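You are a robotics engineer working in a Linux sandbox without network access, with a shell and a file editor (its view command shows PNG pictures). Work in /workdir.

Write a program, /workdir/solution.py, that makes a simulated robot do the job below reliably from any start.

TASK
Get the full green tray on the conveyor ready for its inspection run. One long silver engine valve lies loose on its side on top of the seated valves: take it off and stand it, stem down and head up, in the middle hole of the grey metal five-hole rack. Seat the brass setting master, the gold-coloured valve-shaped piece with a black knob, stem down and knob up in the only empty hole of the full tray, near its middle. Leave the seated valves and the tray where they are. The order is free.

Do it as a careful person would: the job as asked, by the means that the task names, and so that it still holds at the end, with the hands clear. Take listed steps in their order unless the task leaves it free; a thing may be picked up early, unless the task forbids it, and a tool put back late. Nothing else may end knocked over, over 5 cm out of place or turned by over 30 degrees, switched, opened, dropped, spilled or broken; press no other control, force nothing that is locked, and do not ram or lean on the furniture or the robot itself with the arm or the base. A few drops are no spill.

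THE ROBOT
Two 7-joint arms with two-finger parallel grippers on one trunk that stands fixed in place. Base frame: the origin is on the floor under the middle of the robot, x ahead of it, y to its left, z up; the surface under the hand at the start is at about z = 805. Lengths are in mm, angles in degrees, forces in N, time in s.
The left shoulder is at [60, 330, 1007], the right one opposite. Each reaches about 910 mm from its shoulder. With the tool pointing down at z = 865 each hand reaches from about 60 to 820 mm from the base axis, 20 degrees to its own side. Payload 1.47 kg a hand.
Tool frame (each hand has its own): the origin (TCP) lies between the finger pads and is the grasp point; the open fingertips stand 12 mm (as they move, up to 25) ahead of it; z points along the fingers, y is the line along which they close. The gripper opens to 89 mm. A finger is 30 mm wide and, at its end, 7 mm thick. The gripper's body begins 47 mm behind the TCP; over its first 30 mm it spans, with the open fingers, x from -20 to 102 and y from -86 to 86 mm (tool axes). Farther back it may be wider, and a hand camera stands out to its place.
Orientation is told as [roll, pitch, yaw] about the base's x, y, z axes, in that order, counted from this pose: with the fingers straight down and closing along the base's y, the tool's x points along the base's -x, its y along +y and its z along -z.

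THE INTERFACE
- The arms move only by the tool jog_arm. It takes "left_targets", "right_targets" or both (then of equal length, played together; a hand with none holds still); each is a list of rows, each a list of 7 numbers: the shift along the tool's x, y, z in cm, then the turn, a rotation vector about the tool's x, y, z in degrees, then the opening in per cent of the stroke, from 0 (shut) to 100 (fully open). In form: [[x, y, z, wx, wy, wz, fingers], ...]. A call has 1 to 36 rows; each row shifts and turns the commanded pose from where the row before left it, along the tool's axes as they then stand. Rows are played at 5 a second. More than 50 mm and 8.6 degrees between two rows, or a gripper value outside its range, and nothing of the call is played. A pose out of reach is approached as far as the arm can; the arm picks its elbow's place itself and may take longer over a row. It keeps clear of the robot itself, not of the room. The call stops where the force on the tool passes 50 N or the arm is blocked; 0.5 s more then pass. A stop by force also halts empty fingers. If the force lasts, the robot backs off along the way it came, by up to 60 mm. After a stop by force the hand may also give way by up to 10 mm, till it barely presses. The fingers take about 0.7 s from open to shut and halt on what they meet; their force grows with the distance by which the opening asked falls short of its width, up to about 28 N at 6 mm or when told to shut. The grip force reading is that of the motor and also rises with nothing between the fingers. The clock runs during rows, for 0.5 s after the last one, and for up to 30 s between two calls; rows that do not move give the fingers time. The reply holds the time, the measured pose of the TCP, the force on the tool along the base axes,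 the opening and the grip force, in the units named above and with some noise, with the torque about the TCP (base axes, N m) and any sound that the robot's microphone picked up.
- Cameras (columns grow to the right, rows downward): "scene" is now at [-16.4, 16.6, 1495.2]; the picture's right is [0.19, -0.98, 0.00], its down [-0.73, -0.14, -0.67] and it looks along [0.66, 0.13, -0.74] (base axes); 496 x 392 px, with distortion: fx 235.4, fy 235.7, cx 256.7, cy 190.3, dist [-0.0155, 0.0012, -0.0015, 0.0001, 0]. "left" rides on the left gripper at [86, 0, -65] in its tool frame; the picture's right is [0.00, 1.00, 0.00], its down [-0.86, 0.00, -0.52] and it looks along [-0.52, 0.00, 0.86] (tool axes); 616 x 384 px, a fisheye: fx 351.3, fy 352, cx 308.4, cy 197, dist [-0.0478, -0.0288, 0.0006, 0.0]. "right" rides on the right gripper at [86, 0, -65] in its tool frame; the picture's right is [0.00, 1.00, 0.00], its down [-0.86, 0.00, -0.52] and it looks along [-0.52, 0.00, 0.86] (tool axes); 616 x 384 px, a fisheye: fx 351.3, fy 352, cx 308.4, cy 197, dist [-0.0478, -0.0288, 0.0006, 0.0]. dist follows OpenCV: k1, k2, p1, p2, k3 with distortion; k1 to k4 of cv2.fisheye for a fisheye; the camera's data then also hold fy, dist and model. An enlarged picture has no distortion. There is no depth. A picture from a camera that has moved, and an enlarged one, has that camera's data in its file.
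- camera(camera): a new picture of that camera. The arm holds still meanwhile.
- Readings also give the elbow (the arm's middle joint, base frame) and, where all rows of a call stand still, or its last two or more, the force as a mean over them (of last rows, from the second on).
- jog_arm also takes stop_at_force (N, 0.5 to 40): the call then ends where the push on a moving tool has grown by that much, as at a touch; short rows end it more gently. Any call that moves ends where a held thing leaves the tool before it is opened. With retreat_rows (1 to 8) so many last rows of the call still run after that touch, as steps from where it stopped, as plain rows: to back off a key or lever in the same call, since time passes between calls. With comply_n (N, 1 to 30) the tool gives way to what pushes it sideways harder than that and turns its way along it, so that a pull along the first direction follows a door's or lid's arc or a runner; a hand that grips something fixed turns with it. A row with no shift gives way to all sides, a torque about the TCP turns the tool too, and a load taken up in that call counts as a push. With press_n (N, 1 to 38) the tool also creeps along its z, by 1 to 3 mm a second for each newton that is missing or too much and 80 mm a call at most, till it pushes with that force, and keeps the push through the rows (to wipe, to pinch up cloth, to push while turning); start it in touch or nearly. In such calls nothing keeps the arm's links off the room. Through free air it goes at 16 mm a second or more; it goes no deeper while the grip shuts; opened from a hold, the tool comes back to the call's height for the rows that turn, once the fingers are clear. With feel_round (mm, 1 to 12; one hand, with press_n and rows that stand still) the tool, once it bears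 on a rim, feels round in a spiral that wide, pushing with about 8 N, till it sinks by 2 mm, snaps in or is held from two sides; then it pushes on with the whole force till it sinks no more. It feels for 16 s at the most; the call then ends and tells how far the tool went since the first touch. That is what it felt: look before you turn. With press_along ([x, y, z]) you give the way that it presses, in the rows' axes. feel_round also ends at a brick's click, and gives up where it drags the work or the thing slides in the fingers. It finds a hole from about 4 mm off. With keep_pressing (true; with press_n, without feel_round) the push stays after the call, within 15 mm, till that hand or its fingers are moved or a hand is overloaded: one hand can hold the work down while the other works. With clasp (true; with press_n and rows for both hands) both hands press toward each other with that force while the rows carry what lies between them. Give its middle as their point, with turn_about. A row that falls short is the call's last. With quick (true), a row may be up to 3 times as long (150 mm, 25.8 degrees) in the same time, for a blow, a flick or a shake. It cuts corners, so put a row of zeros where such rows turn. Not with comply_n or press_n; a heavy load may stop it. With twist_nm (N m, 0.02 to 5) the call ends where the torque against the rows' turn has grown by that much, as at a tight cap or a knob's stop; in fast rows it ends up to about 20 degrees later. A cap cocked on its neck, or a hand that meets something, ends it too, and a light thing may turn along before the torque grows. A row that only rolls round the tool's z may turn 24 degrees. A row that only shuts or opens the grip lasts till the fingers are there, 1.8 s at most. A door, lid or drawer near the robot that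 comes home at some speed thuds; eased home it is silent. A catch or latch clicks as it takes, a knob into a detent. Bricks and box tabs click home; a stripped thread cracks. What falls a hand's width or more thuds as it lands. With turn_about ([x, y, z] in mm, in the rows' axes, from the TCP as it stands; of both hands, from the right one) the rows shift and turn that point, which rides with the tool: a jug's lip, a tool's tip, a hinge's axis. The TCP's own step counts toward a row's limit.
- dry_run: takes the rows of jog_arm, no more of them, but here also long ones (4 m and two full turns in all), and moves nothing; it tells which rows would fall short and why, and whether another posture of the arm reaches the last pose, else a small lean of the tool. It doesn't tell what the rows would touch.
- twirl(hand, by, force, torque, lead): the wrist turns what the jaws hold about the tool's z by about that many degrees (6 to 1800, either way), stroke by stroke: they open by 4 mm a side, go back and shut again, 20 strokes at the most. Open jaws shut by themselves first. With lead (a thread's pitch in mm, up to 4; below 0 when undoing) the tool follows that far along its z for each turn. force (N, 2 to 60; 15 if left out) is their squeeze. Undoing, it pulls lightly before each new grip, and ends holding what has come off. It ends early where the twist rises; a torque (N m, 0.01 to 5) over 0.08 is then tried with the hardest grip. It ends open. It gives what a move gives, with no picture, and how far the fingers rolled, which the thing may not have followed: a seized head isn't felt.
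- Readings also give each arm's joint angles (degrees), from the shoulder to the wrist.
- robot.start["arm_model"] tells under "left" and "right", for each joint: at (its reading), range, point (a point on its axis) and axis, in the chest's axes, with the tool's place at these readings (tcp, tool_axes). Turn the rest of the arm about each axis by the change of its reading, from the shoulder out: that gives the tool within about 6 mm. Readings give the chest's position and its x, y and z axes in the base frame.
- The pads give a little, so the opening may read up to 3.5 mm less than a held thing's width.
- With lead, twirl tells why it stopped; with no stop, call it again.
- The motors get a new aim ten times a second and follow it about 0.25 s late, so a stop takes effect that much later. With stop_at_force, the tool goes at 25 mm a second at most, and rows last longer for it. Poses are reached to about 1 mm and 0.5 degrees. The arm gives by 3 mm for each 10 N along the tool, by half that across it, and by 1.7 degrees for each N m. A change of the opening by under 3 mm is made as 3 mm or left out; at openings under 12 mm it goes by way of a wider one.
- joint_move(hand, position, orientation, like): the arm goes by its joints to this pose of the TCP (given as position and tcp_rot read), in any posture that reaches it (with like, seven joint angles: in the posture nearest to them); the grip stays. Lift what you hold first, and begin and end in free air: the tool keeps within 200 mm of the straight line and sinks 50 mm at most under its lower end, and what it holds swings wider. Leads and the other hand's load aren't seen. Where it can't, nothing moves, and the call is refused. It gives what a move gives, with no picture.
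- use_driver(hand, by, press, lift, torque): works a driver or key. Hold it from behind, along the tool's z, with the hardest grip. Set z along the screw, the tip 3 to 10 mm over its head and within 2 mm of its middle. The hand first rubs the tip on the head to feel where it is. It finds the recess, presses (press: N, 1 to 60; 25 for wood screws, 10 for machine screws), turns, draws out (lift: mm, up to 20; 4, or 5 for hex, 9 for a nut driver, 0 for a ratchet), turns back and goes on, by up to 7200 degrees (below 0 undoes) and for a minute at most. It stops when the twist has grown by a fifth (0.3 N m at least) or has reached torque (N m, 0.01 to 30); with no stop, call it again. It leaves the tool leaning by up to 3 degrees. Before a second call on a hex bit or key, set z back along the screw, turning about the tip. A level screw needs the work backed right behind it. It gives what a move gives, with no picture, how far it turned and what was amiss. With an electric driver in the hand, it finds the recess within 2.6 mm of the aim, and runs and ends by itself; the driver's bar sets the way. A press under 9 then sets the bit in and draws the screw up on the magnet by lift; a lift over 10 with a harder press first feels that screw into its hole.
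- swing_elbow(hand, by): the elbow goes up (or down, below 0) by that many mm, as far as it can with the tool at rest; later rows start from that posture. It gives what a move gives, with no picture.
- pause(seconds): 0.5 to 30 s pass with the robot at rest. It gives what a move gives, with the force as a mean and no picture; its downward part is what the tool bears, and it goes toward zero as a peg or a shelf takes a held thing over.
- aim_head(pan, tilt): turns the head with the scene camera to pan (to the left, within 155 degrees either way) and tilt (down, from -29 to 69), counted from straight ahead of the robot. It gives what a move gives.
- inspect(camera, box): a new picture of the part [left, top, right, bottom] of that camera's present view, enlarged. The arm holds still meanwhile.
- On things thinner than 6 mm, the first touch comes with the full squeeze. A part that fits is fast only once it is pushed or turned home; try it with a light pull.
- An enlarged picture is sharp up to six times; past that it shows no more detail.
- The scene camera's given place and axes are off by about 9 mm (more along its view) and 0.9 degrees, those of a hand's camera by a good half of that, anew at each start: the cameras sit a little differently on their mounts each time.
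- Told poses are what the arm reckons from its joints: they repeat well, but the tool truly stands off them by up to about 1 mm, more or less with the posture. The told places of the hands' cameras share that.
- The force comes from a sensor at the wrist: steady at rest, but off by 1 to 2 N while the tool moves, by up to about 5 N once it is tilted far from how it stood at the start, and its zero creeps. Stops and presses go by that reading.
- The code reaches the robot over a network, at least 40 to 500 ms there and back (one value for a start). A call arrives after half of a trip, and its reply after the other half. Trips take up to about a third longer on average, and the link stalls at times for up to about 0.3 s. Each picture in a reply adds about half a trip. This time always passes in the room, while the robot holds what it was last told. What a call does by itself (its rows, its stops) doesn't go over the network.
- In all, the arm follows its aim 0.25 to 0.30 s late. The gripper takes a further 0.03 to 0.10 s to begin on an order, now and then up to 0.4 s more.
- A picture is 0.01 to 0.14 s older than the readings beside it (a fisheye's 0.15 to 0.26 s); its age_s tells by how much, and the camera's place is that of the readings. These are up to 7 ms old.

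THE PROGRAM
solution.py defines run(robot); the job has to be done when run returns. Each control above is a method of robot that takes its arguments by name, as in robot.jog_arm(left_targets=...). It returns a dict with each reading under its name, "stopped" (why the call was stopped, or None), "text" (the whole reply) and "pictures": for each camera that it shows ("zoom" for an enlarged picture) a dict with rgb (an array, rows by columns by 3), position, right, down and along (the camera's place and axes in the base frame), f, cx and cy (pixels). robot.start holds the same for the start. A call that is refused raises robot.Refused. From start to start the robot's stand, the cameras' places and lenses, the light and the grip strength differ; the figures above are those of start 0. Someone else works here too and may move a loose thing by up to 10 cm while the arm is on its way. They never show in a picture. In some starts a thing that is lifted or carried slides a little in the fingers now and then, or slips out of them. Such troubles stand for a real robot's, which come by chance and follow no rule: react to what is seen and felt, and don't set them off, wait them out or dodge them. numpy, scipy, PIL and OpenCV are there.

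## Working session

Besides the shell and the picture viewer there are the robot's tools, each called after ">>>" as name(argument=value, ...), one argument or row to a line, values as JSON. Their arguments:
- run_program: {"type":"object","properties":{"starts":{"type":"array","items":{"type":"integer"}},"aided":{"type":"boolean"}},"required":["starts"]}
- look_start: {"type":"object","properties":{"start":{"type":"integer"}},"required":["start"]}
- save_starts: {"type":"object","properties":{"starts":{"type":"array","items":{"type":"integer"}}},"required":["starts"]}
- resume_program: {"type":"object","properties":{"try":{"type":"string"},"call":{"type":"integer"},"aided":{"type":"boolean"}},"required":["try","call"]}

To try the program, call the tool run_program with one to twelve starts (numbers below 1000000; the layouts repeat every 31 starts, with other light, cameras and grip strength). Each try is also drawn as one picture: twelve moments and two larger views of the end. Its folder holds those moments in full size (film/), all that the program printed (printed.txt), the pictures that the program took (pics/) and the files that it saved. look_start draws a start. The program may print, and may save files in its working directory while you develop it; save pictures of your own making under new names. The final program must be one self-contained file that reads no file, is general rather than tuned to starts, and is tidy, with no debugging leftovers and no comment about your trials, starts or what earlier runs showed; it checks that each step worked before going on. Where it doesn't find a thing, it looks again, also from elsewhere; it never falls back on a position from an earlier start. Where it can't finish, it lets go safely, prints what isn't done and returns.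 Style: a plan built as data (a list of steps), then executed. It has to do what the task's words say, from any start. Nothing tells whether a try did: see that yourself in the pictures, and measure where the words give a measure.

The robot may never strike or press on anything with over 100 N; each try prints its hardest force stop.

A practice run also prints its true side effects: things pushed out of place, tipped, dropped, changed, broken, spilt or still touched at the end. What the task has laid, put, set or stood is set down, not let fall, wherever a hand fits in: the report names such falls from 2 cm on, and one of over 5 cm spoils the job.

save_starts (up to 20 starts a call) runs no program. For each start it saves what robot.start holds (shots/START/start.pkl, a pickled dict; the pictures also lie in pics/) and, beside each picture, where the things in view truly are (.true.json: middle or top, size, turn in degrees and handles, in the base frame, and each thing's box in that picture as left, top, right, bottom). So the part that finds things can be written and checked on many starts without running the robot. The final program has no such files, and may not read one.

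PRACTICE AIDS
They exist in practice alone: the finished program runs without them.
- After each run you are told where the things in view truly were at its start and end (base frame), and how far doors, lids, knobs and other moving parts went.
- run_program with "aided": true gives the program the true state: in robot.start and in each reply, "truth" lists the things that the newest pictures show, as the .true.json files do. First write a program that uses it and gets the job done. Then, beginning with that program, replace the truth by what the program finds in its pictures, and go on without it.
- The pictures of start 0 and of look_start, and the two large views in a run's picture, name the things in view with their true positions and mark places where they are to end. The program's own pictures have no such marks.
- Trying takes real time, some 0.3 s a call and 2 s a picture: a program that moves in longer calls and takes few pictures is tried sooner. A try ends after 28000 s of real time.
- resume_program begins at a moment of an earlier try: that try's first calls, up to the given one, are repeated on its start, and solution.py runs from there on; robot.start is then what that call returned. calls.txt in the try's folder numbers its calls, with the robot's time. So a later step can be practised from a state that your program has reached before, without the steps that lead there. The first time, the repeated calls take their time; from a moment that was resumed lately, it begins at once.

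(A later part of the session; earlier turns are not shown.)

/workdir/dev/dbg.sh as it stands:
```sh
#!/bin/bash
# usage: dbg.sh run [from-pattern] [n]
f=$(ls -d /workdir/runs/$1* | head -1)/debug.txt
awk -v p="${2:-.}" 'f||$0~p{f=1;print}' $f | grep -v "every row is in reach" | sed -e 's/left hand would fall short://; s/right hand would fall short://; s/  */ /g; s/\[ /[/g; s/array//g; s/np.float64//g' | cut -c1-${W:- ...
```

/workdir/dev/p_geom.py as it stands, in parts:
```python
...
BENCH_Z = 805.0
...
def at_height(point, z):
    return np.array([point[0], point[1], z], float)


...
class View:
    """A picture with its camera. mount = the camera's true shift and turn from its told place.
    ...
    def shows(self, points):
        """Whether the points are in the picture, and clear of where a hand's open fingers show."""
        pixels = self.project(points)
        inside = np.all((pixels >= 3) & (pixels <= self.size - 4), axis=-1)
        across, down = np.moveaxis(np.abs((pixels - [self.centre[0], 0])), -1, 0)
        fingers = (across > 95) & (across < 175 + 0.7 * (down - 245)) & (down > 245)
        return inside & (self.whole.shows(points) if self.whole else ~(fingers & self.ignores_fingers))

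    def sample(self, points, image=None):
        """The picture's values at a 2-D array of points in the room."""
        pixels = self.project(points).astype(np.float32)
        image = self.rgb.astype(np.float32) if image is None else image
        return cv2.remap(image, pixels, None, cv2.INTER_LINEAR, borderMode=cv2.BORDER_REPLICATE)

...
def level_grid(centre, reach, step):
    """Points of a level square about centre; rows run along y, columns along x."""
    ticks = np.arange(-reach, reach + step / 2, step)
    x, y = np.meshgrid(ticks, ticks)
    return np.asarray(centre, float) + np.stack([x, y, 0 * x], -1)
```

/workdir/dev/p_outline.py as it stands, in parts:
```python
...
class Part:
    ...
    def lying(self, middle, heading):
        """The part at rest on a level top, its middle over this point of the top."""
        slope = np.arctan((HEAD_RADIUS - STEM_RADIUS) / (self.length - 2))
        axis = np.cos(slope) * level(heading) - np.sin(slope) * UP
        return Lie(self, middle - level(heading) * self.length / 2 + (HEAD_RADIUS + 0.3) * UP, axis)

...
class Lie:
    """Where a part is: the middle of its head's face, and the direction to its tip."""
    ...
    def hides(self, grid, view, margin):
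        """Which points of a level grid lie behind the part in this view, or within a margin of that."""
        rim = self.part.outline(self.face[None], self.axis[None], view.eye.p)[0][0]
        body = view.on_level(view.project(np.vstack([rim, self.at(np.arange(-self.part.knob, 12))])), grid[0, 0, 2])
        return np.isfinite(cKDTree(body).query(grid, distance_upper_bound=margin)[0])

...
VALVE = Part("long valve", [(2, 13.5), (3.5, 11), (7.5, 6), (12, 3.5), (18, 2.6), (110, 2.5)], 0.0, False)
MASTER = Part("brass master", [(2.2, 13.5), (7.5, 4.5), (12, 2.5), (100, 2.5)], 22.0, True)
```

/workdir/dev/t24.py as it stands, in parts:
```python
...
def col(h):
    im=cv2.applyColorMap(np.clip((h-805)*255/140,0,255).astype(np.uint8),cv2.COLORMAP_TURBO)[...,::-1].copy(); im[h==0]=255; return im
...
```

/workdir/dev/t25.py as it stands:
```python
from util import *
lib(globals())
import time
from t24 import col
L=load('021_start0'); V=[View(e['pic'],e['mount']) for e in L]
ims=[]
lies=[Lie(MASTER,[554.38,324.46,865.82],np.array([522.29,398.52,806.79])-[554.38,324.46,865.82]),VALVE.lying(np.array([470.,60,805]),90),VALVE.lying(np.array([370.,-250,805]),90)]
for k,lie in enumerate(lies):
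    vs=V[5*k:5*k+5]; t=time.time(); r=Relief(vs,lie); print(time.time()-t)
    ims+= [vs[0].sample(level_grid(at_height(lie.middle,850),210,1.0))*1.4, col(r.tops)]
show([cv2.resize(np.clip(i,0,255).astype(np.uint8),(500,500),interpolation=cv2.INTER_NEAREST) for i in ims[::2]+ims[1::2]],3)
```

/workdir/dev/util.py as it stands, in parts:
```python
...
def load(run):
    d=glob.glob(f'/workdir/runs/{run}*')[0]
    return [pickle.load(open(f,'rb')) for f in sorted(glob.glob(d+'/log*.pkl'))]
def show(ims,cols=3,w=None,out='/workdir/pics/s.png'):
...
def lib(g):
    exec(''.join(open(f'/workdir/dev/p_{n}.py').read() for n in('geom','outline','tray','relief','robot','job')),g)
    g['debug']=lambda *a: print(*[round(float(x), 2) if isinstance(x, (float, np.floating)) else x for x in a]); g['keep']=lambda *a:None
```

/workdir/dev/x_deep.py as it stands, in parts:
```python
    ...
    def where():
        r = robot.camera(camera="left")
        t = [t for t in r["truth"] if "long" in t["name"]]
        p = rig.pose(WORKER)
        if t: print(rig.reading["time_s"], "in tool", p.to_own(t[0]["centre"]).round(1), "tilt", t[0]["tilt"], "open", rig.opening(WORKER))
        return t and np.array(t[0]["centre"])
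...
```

View /workdir/runs/022_start105/film.png

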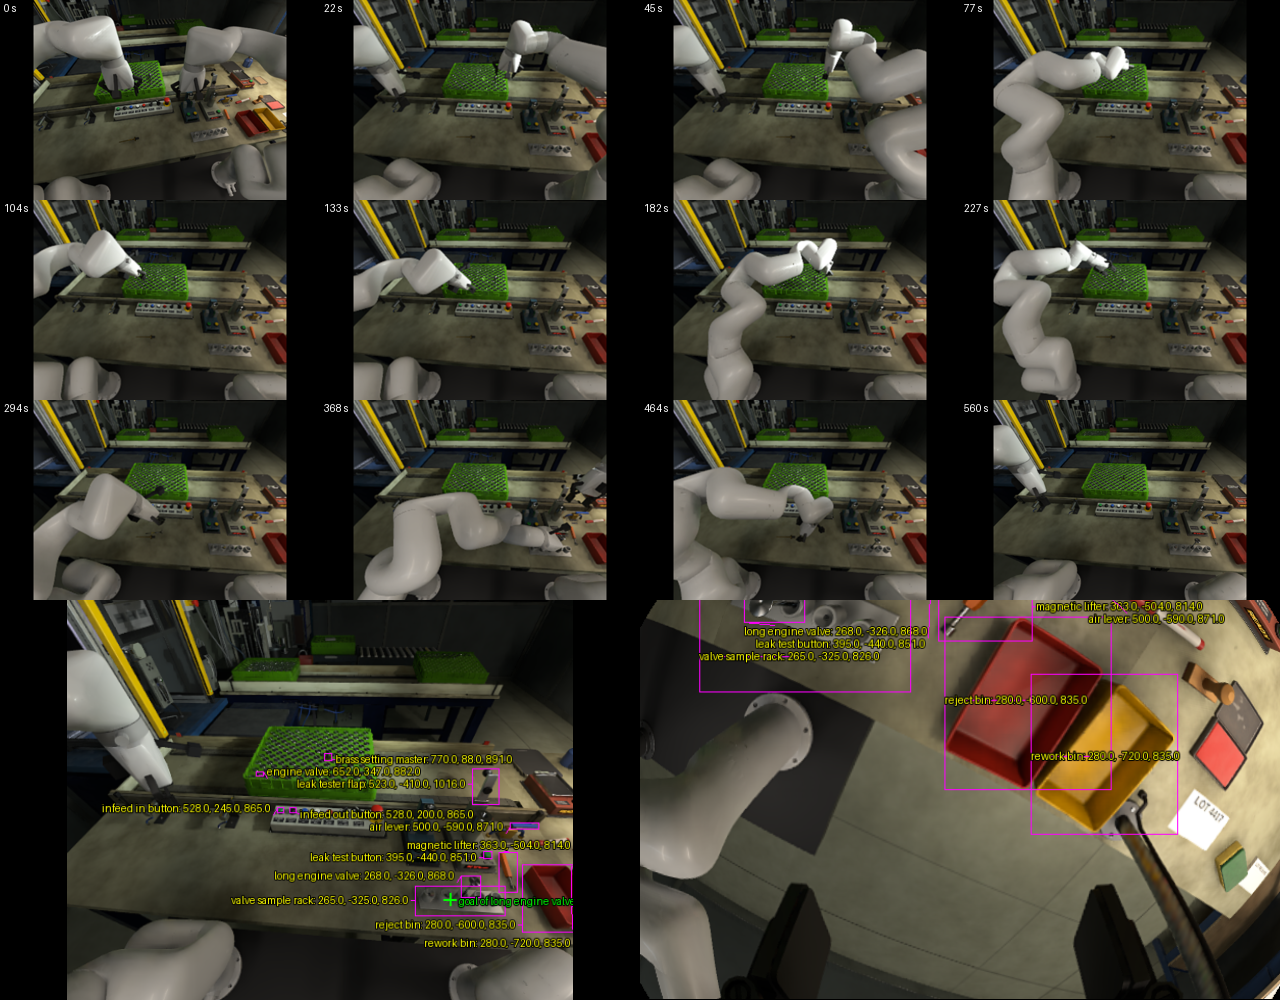

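```bash
cp /workdir/solution.py /workdir/dev/good_022.py; ls /workdir/runs/022_start105 /workdir/runs/022_start105/film; grep -n -i -E "thud|left the|slip" /workdir/runs/022_start105/calls.txt | head
```

```text
/workdir/runs/022_start105:
calls.txt
film
film.png
pics
printed.txt
solution.py

/workdir/runs/022_start105/film:
00_0s.png
01_22s.png
02_45s.png
03_77s.png
04_104s.png
05_133s.png
06_182s.png
07_227s.png
08_294s.png
09_368s.png
10_464s.png
11_560s.png
```

```bash
cd /workdir/dev; cat t24.py | head -60; python3 t25.py
```

```text
from util import *
lib(globals())
import time
def heights_seen(view, others, centre, P1=0.25, P2=2.0, keepn=2, reach=170):
    """the 3-D points of the reference view"""
    base = level_grid(centre, reach, 1.5)
    levels = np.arange(BENCH_Z - 3, BENCH_Z + 220, 3.0)
    def look(v, pts): return v.sample(pts, IM[id(v)])
    IM = {id(v): np.log(cv2.GaussianBlur(v.rgb.astype(np.float32), (0, 0), 0.7) + 15) for v in (view, *others)}
    own = look(view, base); rays = (base - view.eye.p) / (base - view.eye.p)[..., 2:]
    cost = []
    for z in levels:
        pts = base + rays * (z - centre[2])
        d = []
        for o in others:
            e = look(o, pts) - own
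            e = np.abs(e - 0.7 * cv2.blur(e, (11, 11))).mean(2)
            d.append(np.where(o.shows(pts), cv2.blur(np.minimum(e, 0.25), (3, 3)), 0.12))
        cost.append(10 * np.sort(d, 0)[:keepn].mean(0))
    cost = np.stack(cost, -1).astype(np.float32)
    total = np.zeros_like(cost)
    for axis, way in product((0, 1), (1, -1)):
        c, t = np.moveaxis(cost, axis, 0)[::way], np.moveaxis(total, axis, 0)[::way]
        run = np.zeros_like(c[0])
        for k in range(len(c)):
            run = c[k] + np.minimum(np.minimum(run, ndimage.minimum_filter1d(run, 3) + P1), P2)
            run -= run.min(1, keepdims=True)
            t[k] += run
    z = ndimage.median_filter(levels[total.argmin(2)], 3)
    return (base + rays * (z - centre[2])[..., None])[view.shows(base)]
def field(P, c, reach=150, step=3.0):
    n = int(2 * reach / step) + 1
    ij = np.round((P[:, :2] - c[:2] + reach) / step).astype(int); ok = np.all((ij >= 0) & (ij < n), 1)
    h = np.full((n, n), 0.0); np.maximum.at(h, (ij[ok, 1], ij[ok, 0]), P[ok, 2]); return h
def col(h):
    im=cv2.applyColorMap(np.clip((h-805)*255/140,0,255).astype(np.uint8),cv2.COLORMAP_TURBO)[...,::-1].copy(); im[h==0]=255; return im
if __name__=='__main__':
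    L=load('021_start0'); V=[View(e['pic'],e['mount']) for e in L]
    ims=[]
    for k,c in enumerate(np.array(([543, 352, 842], [560, 60, 860], [350, -250, 815]),float)):
        vs=V[5*k:5*k+5]
        ims.append(vs[0].sample(level_grid(c,150,1.0))*1.4)
        t=time.time(); H=[field(heights_seen(v,[o for o in vs if o is not v],c,keepn=3),c) for v in vs]; print(time.time()-t)
        ims.append(col(H[0])); S=np.sort(H,0); ims.append(col(S[-2])); ims.append(col(S[-3]))
    show([cv2.resize(np.clip(i,0,255).astype(np.uint8),(404,404),interpolation=cv2.INTER_NEAREST) for i in ims],4)
11.348200559616089
12.618452310562134
10.410476207733154
```

View /workdir/pics/s.png

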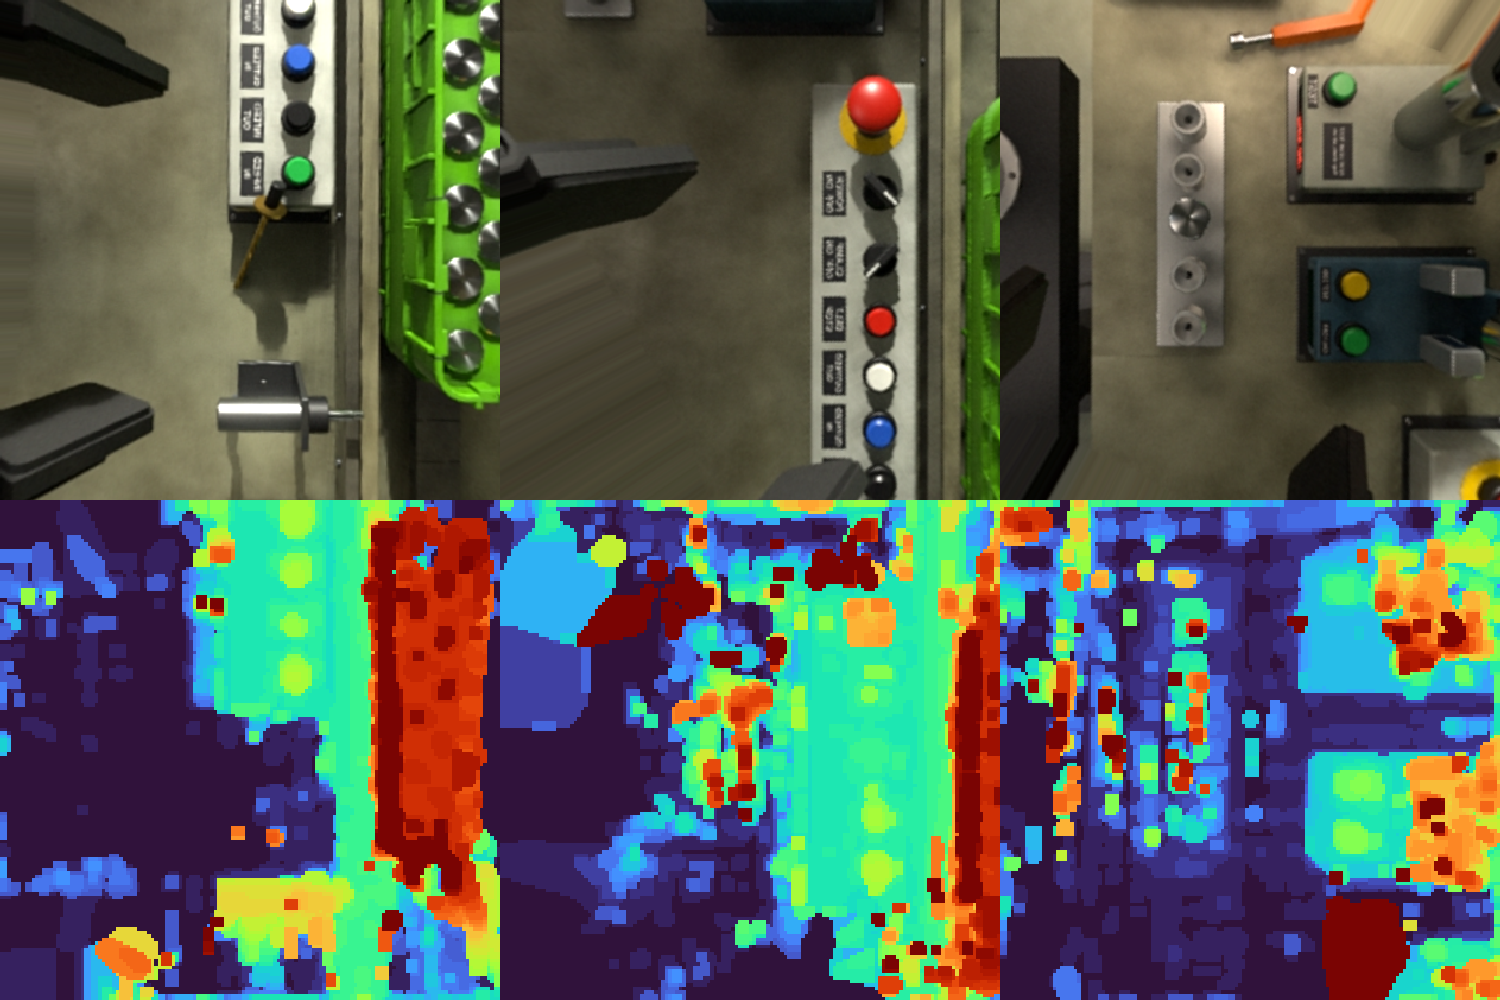

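```bash
cd /workdir/dev; cat > p_relief.py <<'E'


# ---------------------------------------------------------------- heights of the things round a part

def smoothest(cost):
    """Per cell, the index along the last axis that keeps both the cost and the steps to its neighbours low."""
    total = np.zeros_like(cost)
    for axis, way in product((0, 1), (1, -1)):
        run = 0 * np.moveaxis(cost, axis, 0)[0]
        for line, sums in zip(*(np.moveaxis(each, axis, 0)[::way] for each in (cost, total))):
            run = line + np.minimum(np.minimum(run, ndimage.minimum_filter1d(run, 3) + 0.025), 0.2)
            run -= run.min(1, keepdims=True)
            sums += run
    return total.argmin(2)


class Relief:
    """The heights of what stands round a lying part, matched from several views and erring on the high side."""

    REACH, CELL, PIXEL = 180.0, 3.0, 1.5
    RISES = np.arange(-42.0, 170, 3)    # over the level on which the views are laid

    def __init__(self, views, lie):
        centre = at_height(lie.middle, BENCH_Z + 42)
        grid = level_grid(centre, self.REACH + 45, self.PIXEL)
        self.eyes = [view.eye.p - grid[0, 0] for view in views]
        self.maps = [np.log(view.sample(grid, cv2.GaussianBlur(view.rgb.astype(np.float32), (0, 0), 0.7)) + 15)
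                     for view in views]
        self.masks = [np.float32(view.shows(grid) & ~lie.hides(grid, view, 5)) for view in views]
        cells = level_grid(centre, self.REACH, self.CELL)
        self.corner, solid, empty = cells[0, 0], 0, 0
        rise = self.RISES[:, None, None]
        for number, eye in enumerate(self.eyes):
            surface = np.where(self.masks[number] > 0, self.rises_seen(number), np.nan)
            ground = eye + (cells - grid[0, 0] - eye) / (1 - rise / eye[2])[..., None]
            seen = ndimage.map_coordinates(surface, [ground[..., k] / self.PIXEL for k in (1, 0)], order=0, cval=np.nan)
            solid, empty = solid + (np.abs(rise - seen) < 4), empty + (rise > seen + 4)
        tops = np.max(np.where((solid >= 2) & (solid > empty), rise, rise[0]), 0) + centre[2] - 3
        knobs = tops - ndimage.grey_opening(tops, 13) > 7
        self.tops = tops
        self.solid, self.empty = solid, empty

    def rises_seen(self, number):
        """For each ray of one view, the rise at which the other views agree with it best."""
        eye, own, costs = self.eyes[number], self.maps[number], []
        for rise in self.RISES:
            total, weight = 0.0, 0.0
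            for other, picture, mask in zip(self.eyes, self.maps, self.masks):
                if other is not eye:
                    near, far = 1 - rise / eye[2], 1 - rise / other[2]
                    shift = (other + (eye * (1 - near) - other) / far)[:2] / self.PIXEL
                    warp = np.column_stack([np.eye(2) * near / far, shift])
                    seen, shown = (cv2.warpAffine(each, warp, own.shape[:2], flags=cv2.INTER_LINEAR | cv2.WARP_INVERSE_MAP)
                                   for each in (picture, mask))
                    change = seen - own
                    change = cv2.transform(np.abs(change - KK * cv2.blur(change, (11, 11))), np.full((1, 3), 1 / 3))
                    total, weight = total + np.minimum(cv2.blur(change, (3, 3)), 0.12) * shown, weight + shown
            costs.append((total + C0 * W0) / (weight + W0) + PR * rise)
        return self.RISES[smoothest(np.stack(costs, -1).astype(np.float32) * self.masks[number][..., None])]

    def depth(self, points):
        """How far each point lies under the top of what stands there."""
        cells = np.round((points - self.corner)[:, 1::-1] / self.CELL).T
        return ndimage.map_coordinates(self.tops, cells, order=0, cval=BENCH_Z) - points[:, 2]
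E
cat > t25.py <<'E'
from util import *
lib(globals())
import time
from t24 import col
from multiprocessing import Pool
L=load('021_start0'); V=[View(e['pic'],e['mount']) for e in L]
lies=[Lie(MASTER,[554.38,324.46,865.82],np.array([522.29,398.52,806.79])-[554.38,324.46,865.82]),VALVE.lying(np.array([500.,60,805]),90),VALVE.lying(np.array([370.,-250,805]),90)]
def one(a):
    k,p=a; globals().update(p); cv2.setNumThreads(1)
    t=time.time(); r=Relief(V[5*k:5*k+5],lies[k]); print(round(time.time()-t,1),end=' '); return col(r.tops)
P=[dict(KK=.7,C0=.05,W0=.3,PR=3e-5),dict(KK=.9,C0=.05,W0=.3,PR=6e-5)]
with Pool(3) as pool: R=pool.map(one,[(k,p) for p in P for k in range(3)])
ims=[V[5*k].sample(level_grid(at_height(lie.middle,850),180,1.0))*1.4 for k,lie in enumerate(lies)]+R
show([cv2.resize(np.clip(i,0,255).astype(np.uint8),(363,363),interpolation=cv2.INTER_NEAREST) for i in ims],3)
E
nproc; python3 t25.py
```

```text
2
17.9 16.7 17.7 16.9 17.7 17.0 
```

View /workdir/pics/s.png

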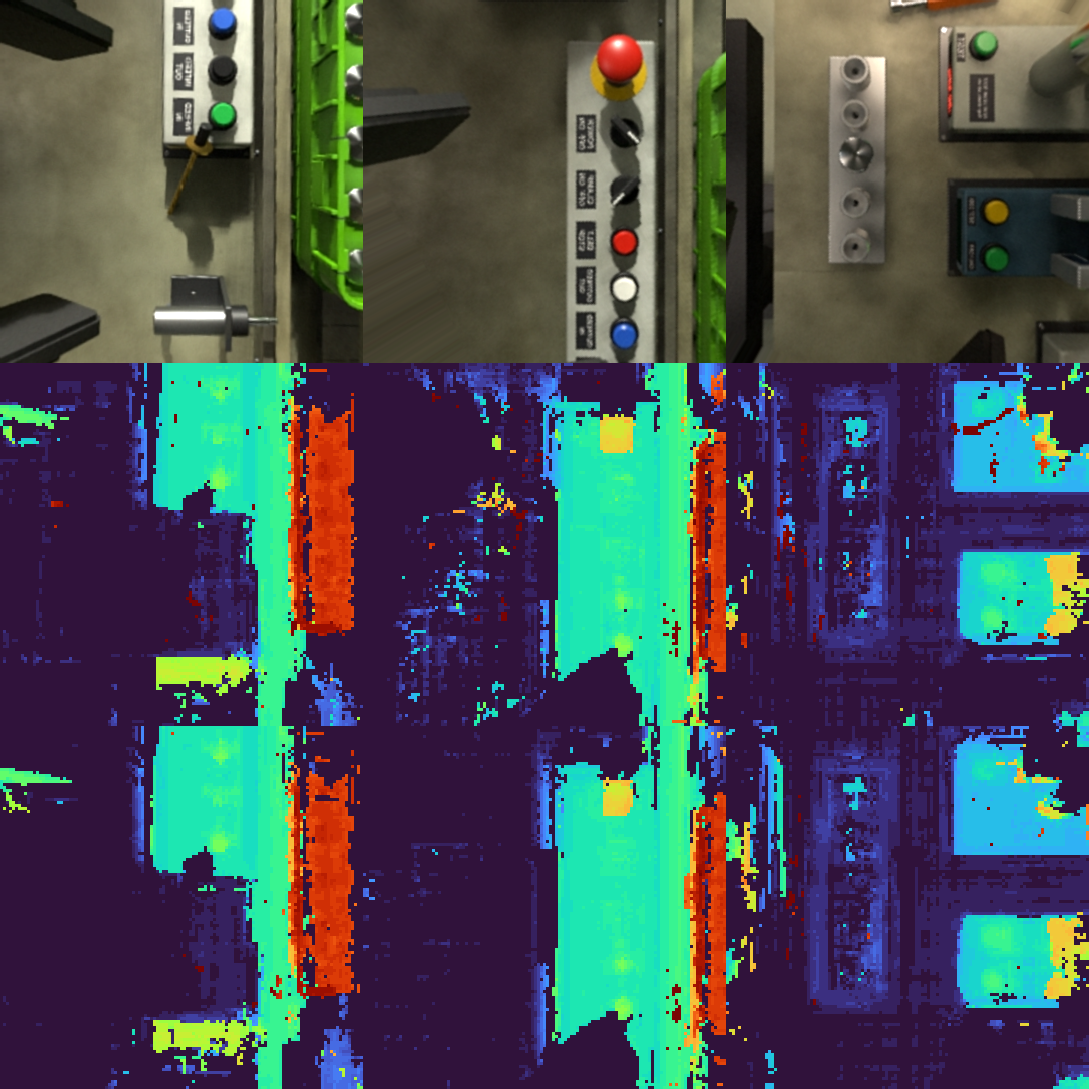

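```bash
cd /workdir/dev; python3 - <<'E'
s=open('p_relief.py').read()
s=s.replace("+ 0.025), 0.2)","+ P1), P2)")
s=s.replace('''        tops = np.max(np.where((solid >= 2) & (solid > empty), rise, rise[0]), 0) + centre[2] - 3
        knobs = tops - ndimage.grey_opening(tops, 13) > 7
        self.tops = tops
        self.solid, self.empty = solid, empty
''','''        real = (solid >= 2) & (solid > empty)
        tops = np.max(np.where(real, rise - 3, rise[0]), 0) + centre[2]
        tops = ndimage.median_filter(tops[tuple(ndimage.distance_transform_edt(~real.any(0), return_indices=True)[1])], 3)
        knobs = tops - ndimage.grey_opening(tops, 13) > 5
        self.tops = tops
''')
open('p_relief.py','w').write(s)
s=open('t25.py').read()
s=s.replace("P=[dict(KK=.7,C0=.05,W0=.3,PR=3e-5),dict(KK=.9,C0=.05,W0=.3,PR=6e-5)]","P=[dict(KK=.9,C0=.05,W0=.3,PR=6e-5,P1=.012,P2=.06),dict(KK=.8,C0=.05,W0=.3,PR=6e-5,P1=.015,P2=.10)]").replace("Pool(3)","Pool(2)")
s=s.replace("ims=[V[5*k].sample(level_grid(at_height(lie.middle,850),180,1.0))*1.4 for k,lie in enumerate(lies)]+R","ims=R")
open('t25.py','w').write(s)
E
python3 t25.py
```

```text
10.8 10.3 9.9 10.7 10.6 10.0 
```

View /workdir/pics/s.png

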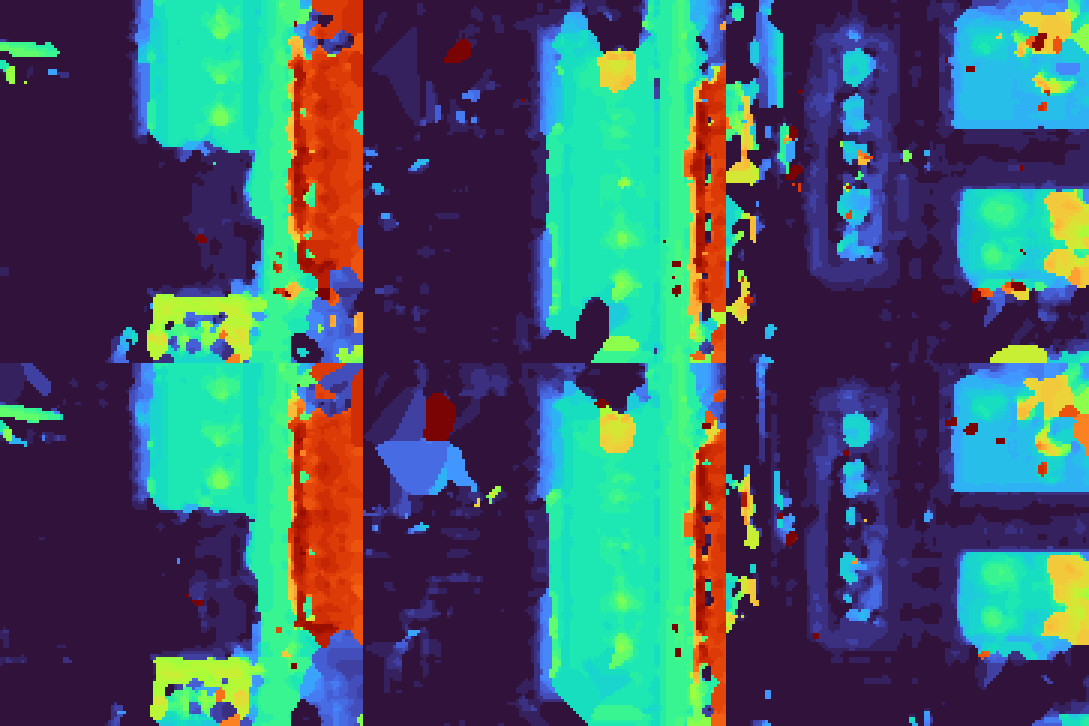

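```bash
cd /workdir/dev; python3 - <<'E'
s=open('p_relief.py').read()
s=s.replace("+ P1), P2)","+ 0.014), 0.08)").replace("KK *","0.85 *").replace("(total + C0 * W0) / (weight + W0) + PR * rise","(total + 0.015) / (weight + 0.3) + 6e-5 * rise")
s=s.replace('''        knobs = tops - ndimage.grey_opening(tops, 13) > 5
        self.tops = tops
''','''        usual = ndimage.median_filter(tops, 7)
        tops = np.where(tops > usual + 25, usual, tops)
        knobs = (tops > ndimage.grey_opening(tops, 13) + 5) & (tops > BENCH_Z + 20)
        self.tops = np.maximum(tops - 3, ndimage.maximum_filter((tops + 9) * knobs, 5))
''')
open('p_relief.py','w').write(s)
s=open('t25.py').read()
s=s.replace("P=[dict(KK=.9,C0=.05,W0=.3,PR=6e-5,P1=.012,P2=.06),dict(KK=.8,C0=.05,W0=.3,PR=6e-5,P1=.015,P2=.10)]","P=[{}]")
open('t25.py','w').write(s)
E
python3 t25.py; W=220 ./dbg.sh 020_start0 "FORCED DROP brass" 70 | grep -v "^play\|^dry\|^colour" | head -50
```

```text
14.6 14.1 11.9 FORCED DROP brass master [521.9 380.41 970.34] [-0.12 0.86 -0.5 ]
TROUBLE seat the brass master in the tray's empty hole the brass master slipped out of the fingers
pic 58 zoom left overview [('l', 319, -276, 868, 56, 5), ('b', 543, 352, 842, -98, 54)]
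spot brass master [383.58 130.56 850.33] 273.0 0.4 [380.58 177.42 843.79] [393.69 78.69 852.83] 0.43
spot brass master [383.58 130.56 850.33] 453.0 0.4 [386.2 80.63 860.23] [381. 179.86 848.98] 0.0
spot brass master [410.55 137.23 891.67] 276.0 0.39 [398.69 184.41 881.07] [425.41 88.25 887.31] 0.43
spot brass master [410.55 137.23 891.67] 456.0 0.39 [415.78 87.5 901.57] [405.39 186.32 890.31] 0.0
spot brass master [525.61 389.9 809. ] 114.0 0.38 [545.13 347.27 796.55] [506.22 439.17 802.92] 0.72
spot brass master [525.61 389.9 809. ] 294.0 0.38 [505.27 435.58 818.9 ] [545.69 344.8 807.65] 0.0
spot brass master [408.55 165.23 891.67] 270.0 0.38 [397.21 183.84 877.92] [419.63 86.92 888.11] 0.35
spot brass master [408.55 165.23 891.67] 450.0 0.38 [408.55 115.23 901.57] [408.55 214.59 890.31] 0.0
spot brass master [607.61 337.9 809. ] 186.0 0.5 [634.94 332.93 812.27] [535.57 339.45 803.12] 0.36
spot brass master [607.61 337.9 809. ] 366.0 0.5 [541.4 321.84 829.83] [632.37 339.9 792.43] 0.32
spot brass master [563.61 322.9 809. ] 174.0 0.47 [613.05 316.9 807.29] [513.78 328.69 804.77] 0.39
spot brass master [563.61 322.9 809. ] 354.0 0.47 [512.16 326.34 808.65] [610.62 333.58 792.77] 0.3
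spot brass master [584.61 289.9 809. ] 180.0 0.47 [612.95 294.72 803.65] [513.86 282.75 797.54] 0.34
spot brass master [584.61 289.9 809. ] 360.0 0.47 [519.83 294.37 827.82] [607.48 296.45 779.73] 0.23
pic 59 zoom left find [('l', 319, -276, 868, 56, 5), ('b', 543, 352, 842, -98, 54)]
pic 60 zoom left find [('l', 319, -276, 868, 56, 5), ('b', 543, 352, 842, -98, 54)]
best_fit [547.36 340.54 818.26] [503.3 429.83 808.93] 0.05 free [542.47 355.01 761.49] [507.23 433.87 811.88] 0.07
found brass master [547.36 340.54 818.26] [503.3 429.83 808.93] 0.05
pic 61 zoom left overview [('l', 319, -276, 868, 56, 5), ('b', 543, 352, 842, -98, 54)]
spot brass master [523.18 362.6 850.33] 138.0 0.54 [566.58 328.65 843.99] [485.68 379.7 873.14] 0.66
spot brass master [523.18 362.6 850.33] 318.0 0.54 [498.59 380.83 857.61] [570.86 311.73 856.32] 0.49
spot brass master [499.84 352.79 891.67] 138.0 0.49 [546.44 320.04 879.29] [465.94 372.91 906.19] 0.59
spot brass master [499.84 352.79 891.67] 318.0 0.49 [476.01 363.51 908.69] [554.84 310.36 877.71] 0.45
spot brass master [543.52 374.42 809. ] 138.0 0.49 [584.22 341.79 804.8 ] [524.5 417.2 777.45] 0.68
spot brass master [543.52 374.42 809. ] 318.0 0.49 [507.23 398. 825.13] [587.26 349.1 790.41] 0.51
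spot brass master [537.18 349.6 850.33] 315.0 0.44 [498.76 381. 857.29] [570.9 311.76 856.26] 0.49
spot brass master [537.18 349.6 850.33] 495.0 0.44 [566.46 328.58 844.28] [485.65 379.74 873.5 ] 0.66
spot brass master [543.52 374.42 809. ] 138.0 0.46 [584.25 341.6 804.75] [524.68 417.18 777.54] 0.65
spot brass master [543.52 374.42 809. ] 318.0 0.46 [503.28 394.96 833.49] [583.22 351.1 792.41] 0.46
spot brass master [565.52 183.42 809. ] 270.0 0.4 [568.47 231.88 811.13] [567.98 131.93 814.22] 0.44
spot brass master [565.52 183.42 809. ] 450.0 0.4 [554.05 123.11 832.94] [555.09 223.02 828.61] 0.47
spot brass master [565.52 169.42 809. ] 90.0 0.4 [571.05 121.24 798.14] [570.87 221.24 796.89] 0.45
spot brass master [565.52 169.42 809. ] 270.0 0.4 [564.41 228.7 819.36] [572.34 129.97 805.59] 0.44
pic 62 zoom left find [('l', 319, -276, 868, 56, 5), ('b', 543, 352, 842, -98, 54)]
pic 63 zoom left find [('l', 319, -276, 868, 56, 5), ('b', 543, 352, 842, -98, 54)]
```

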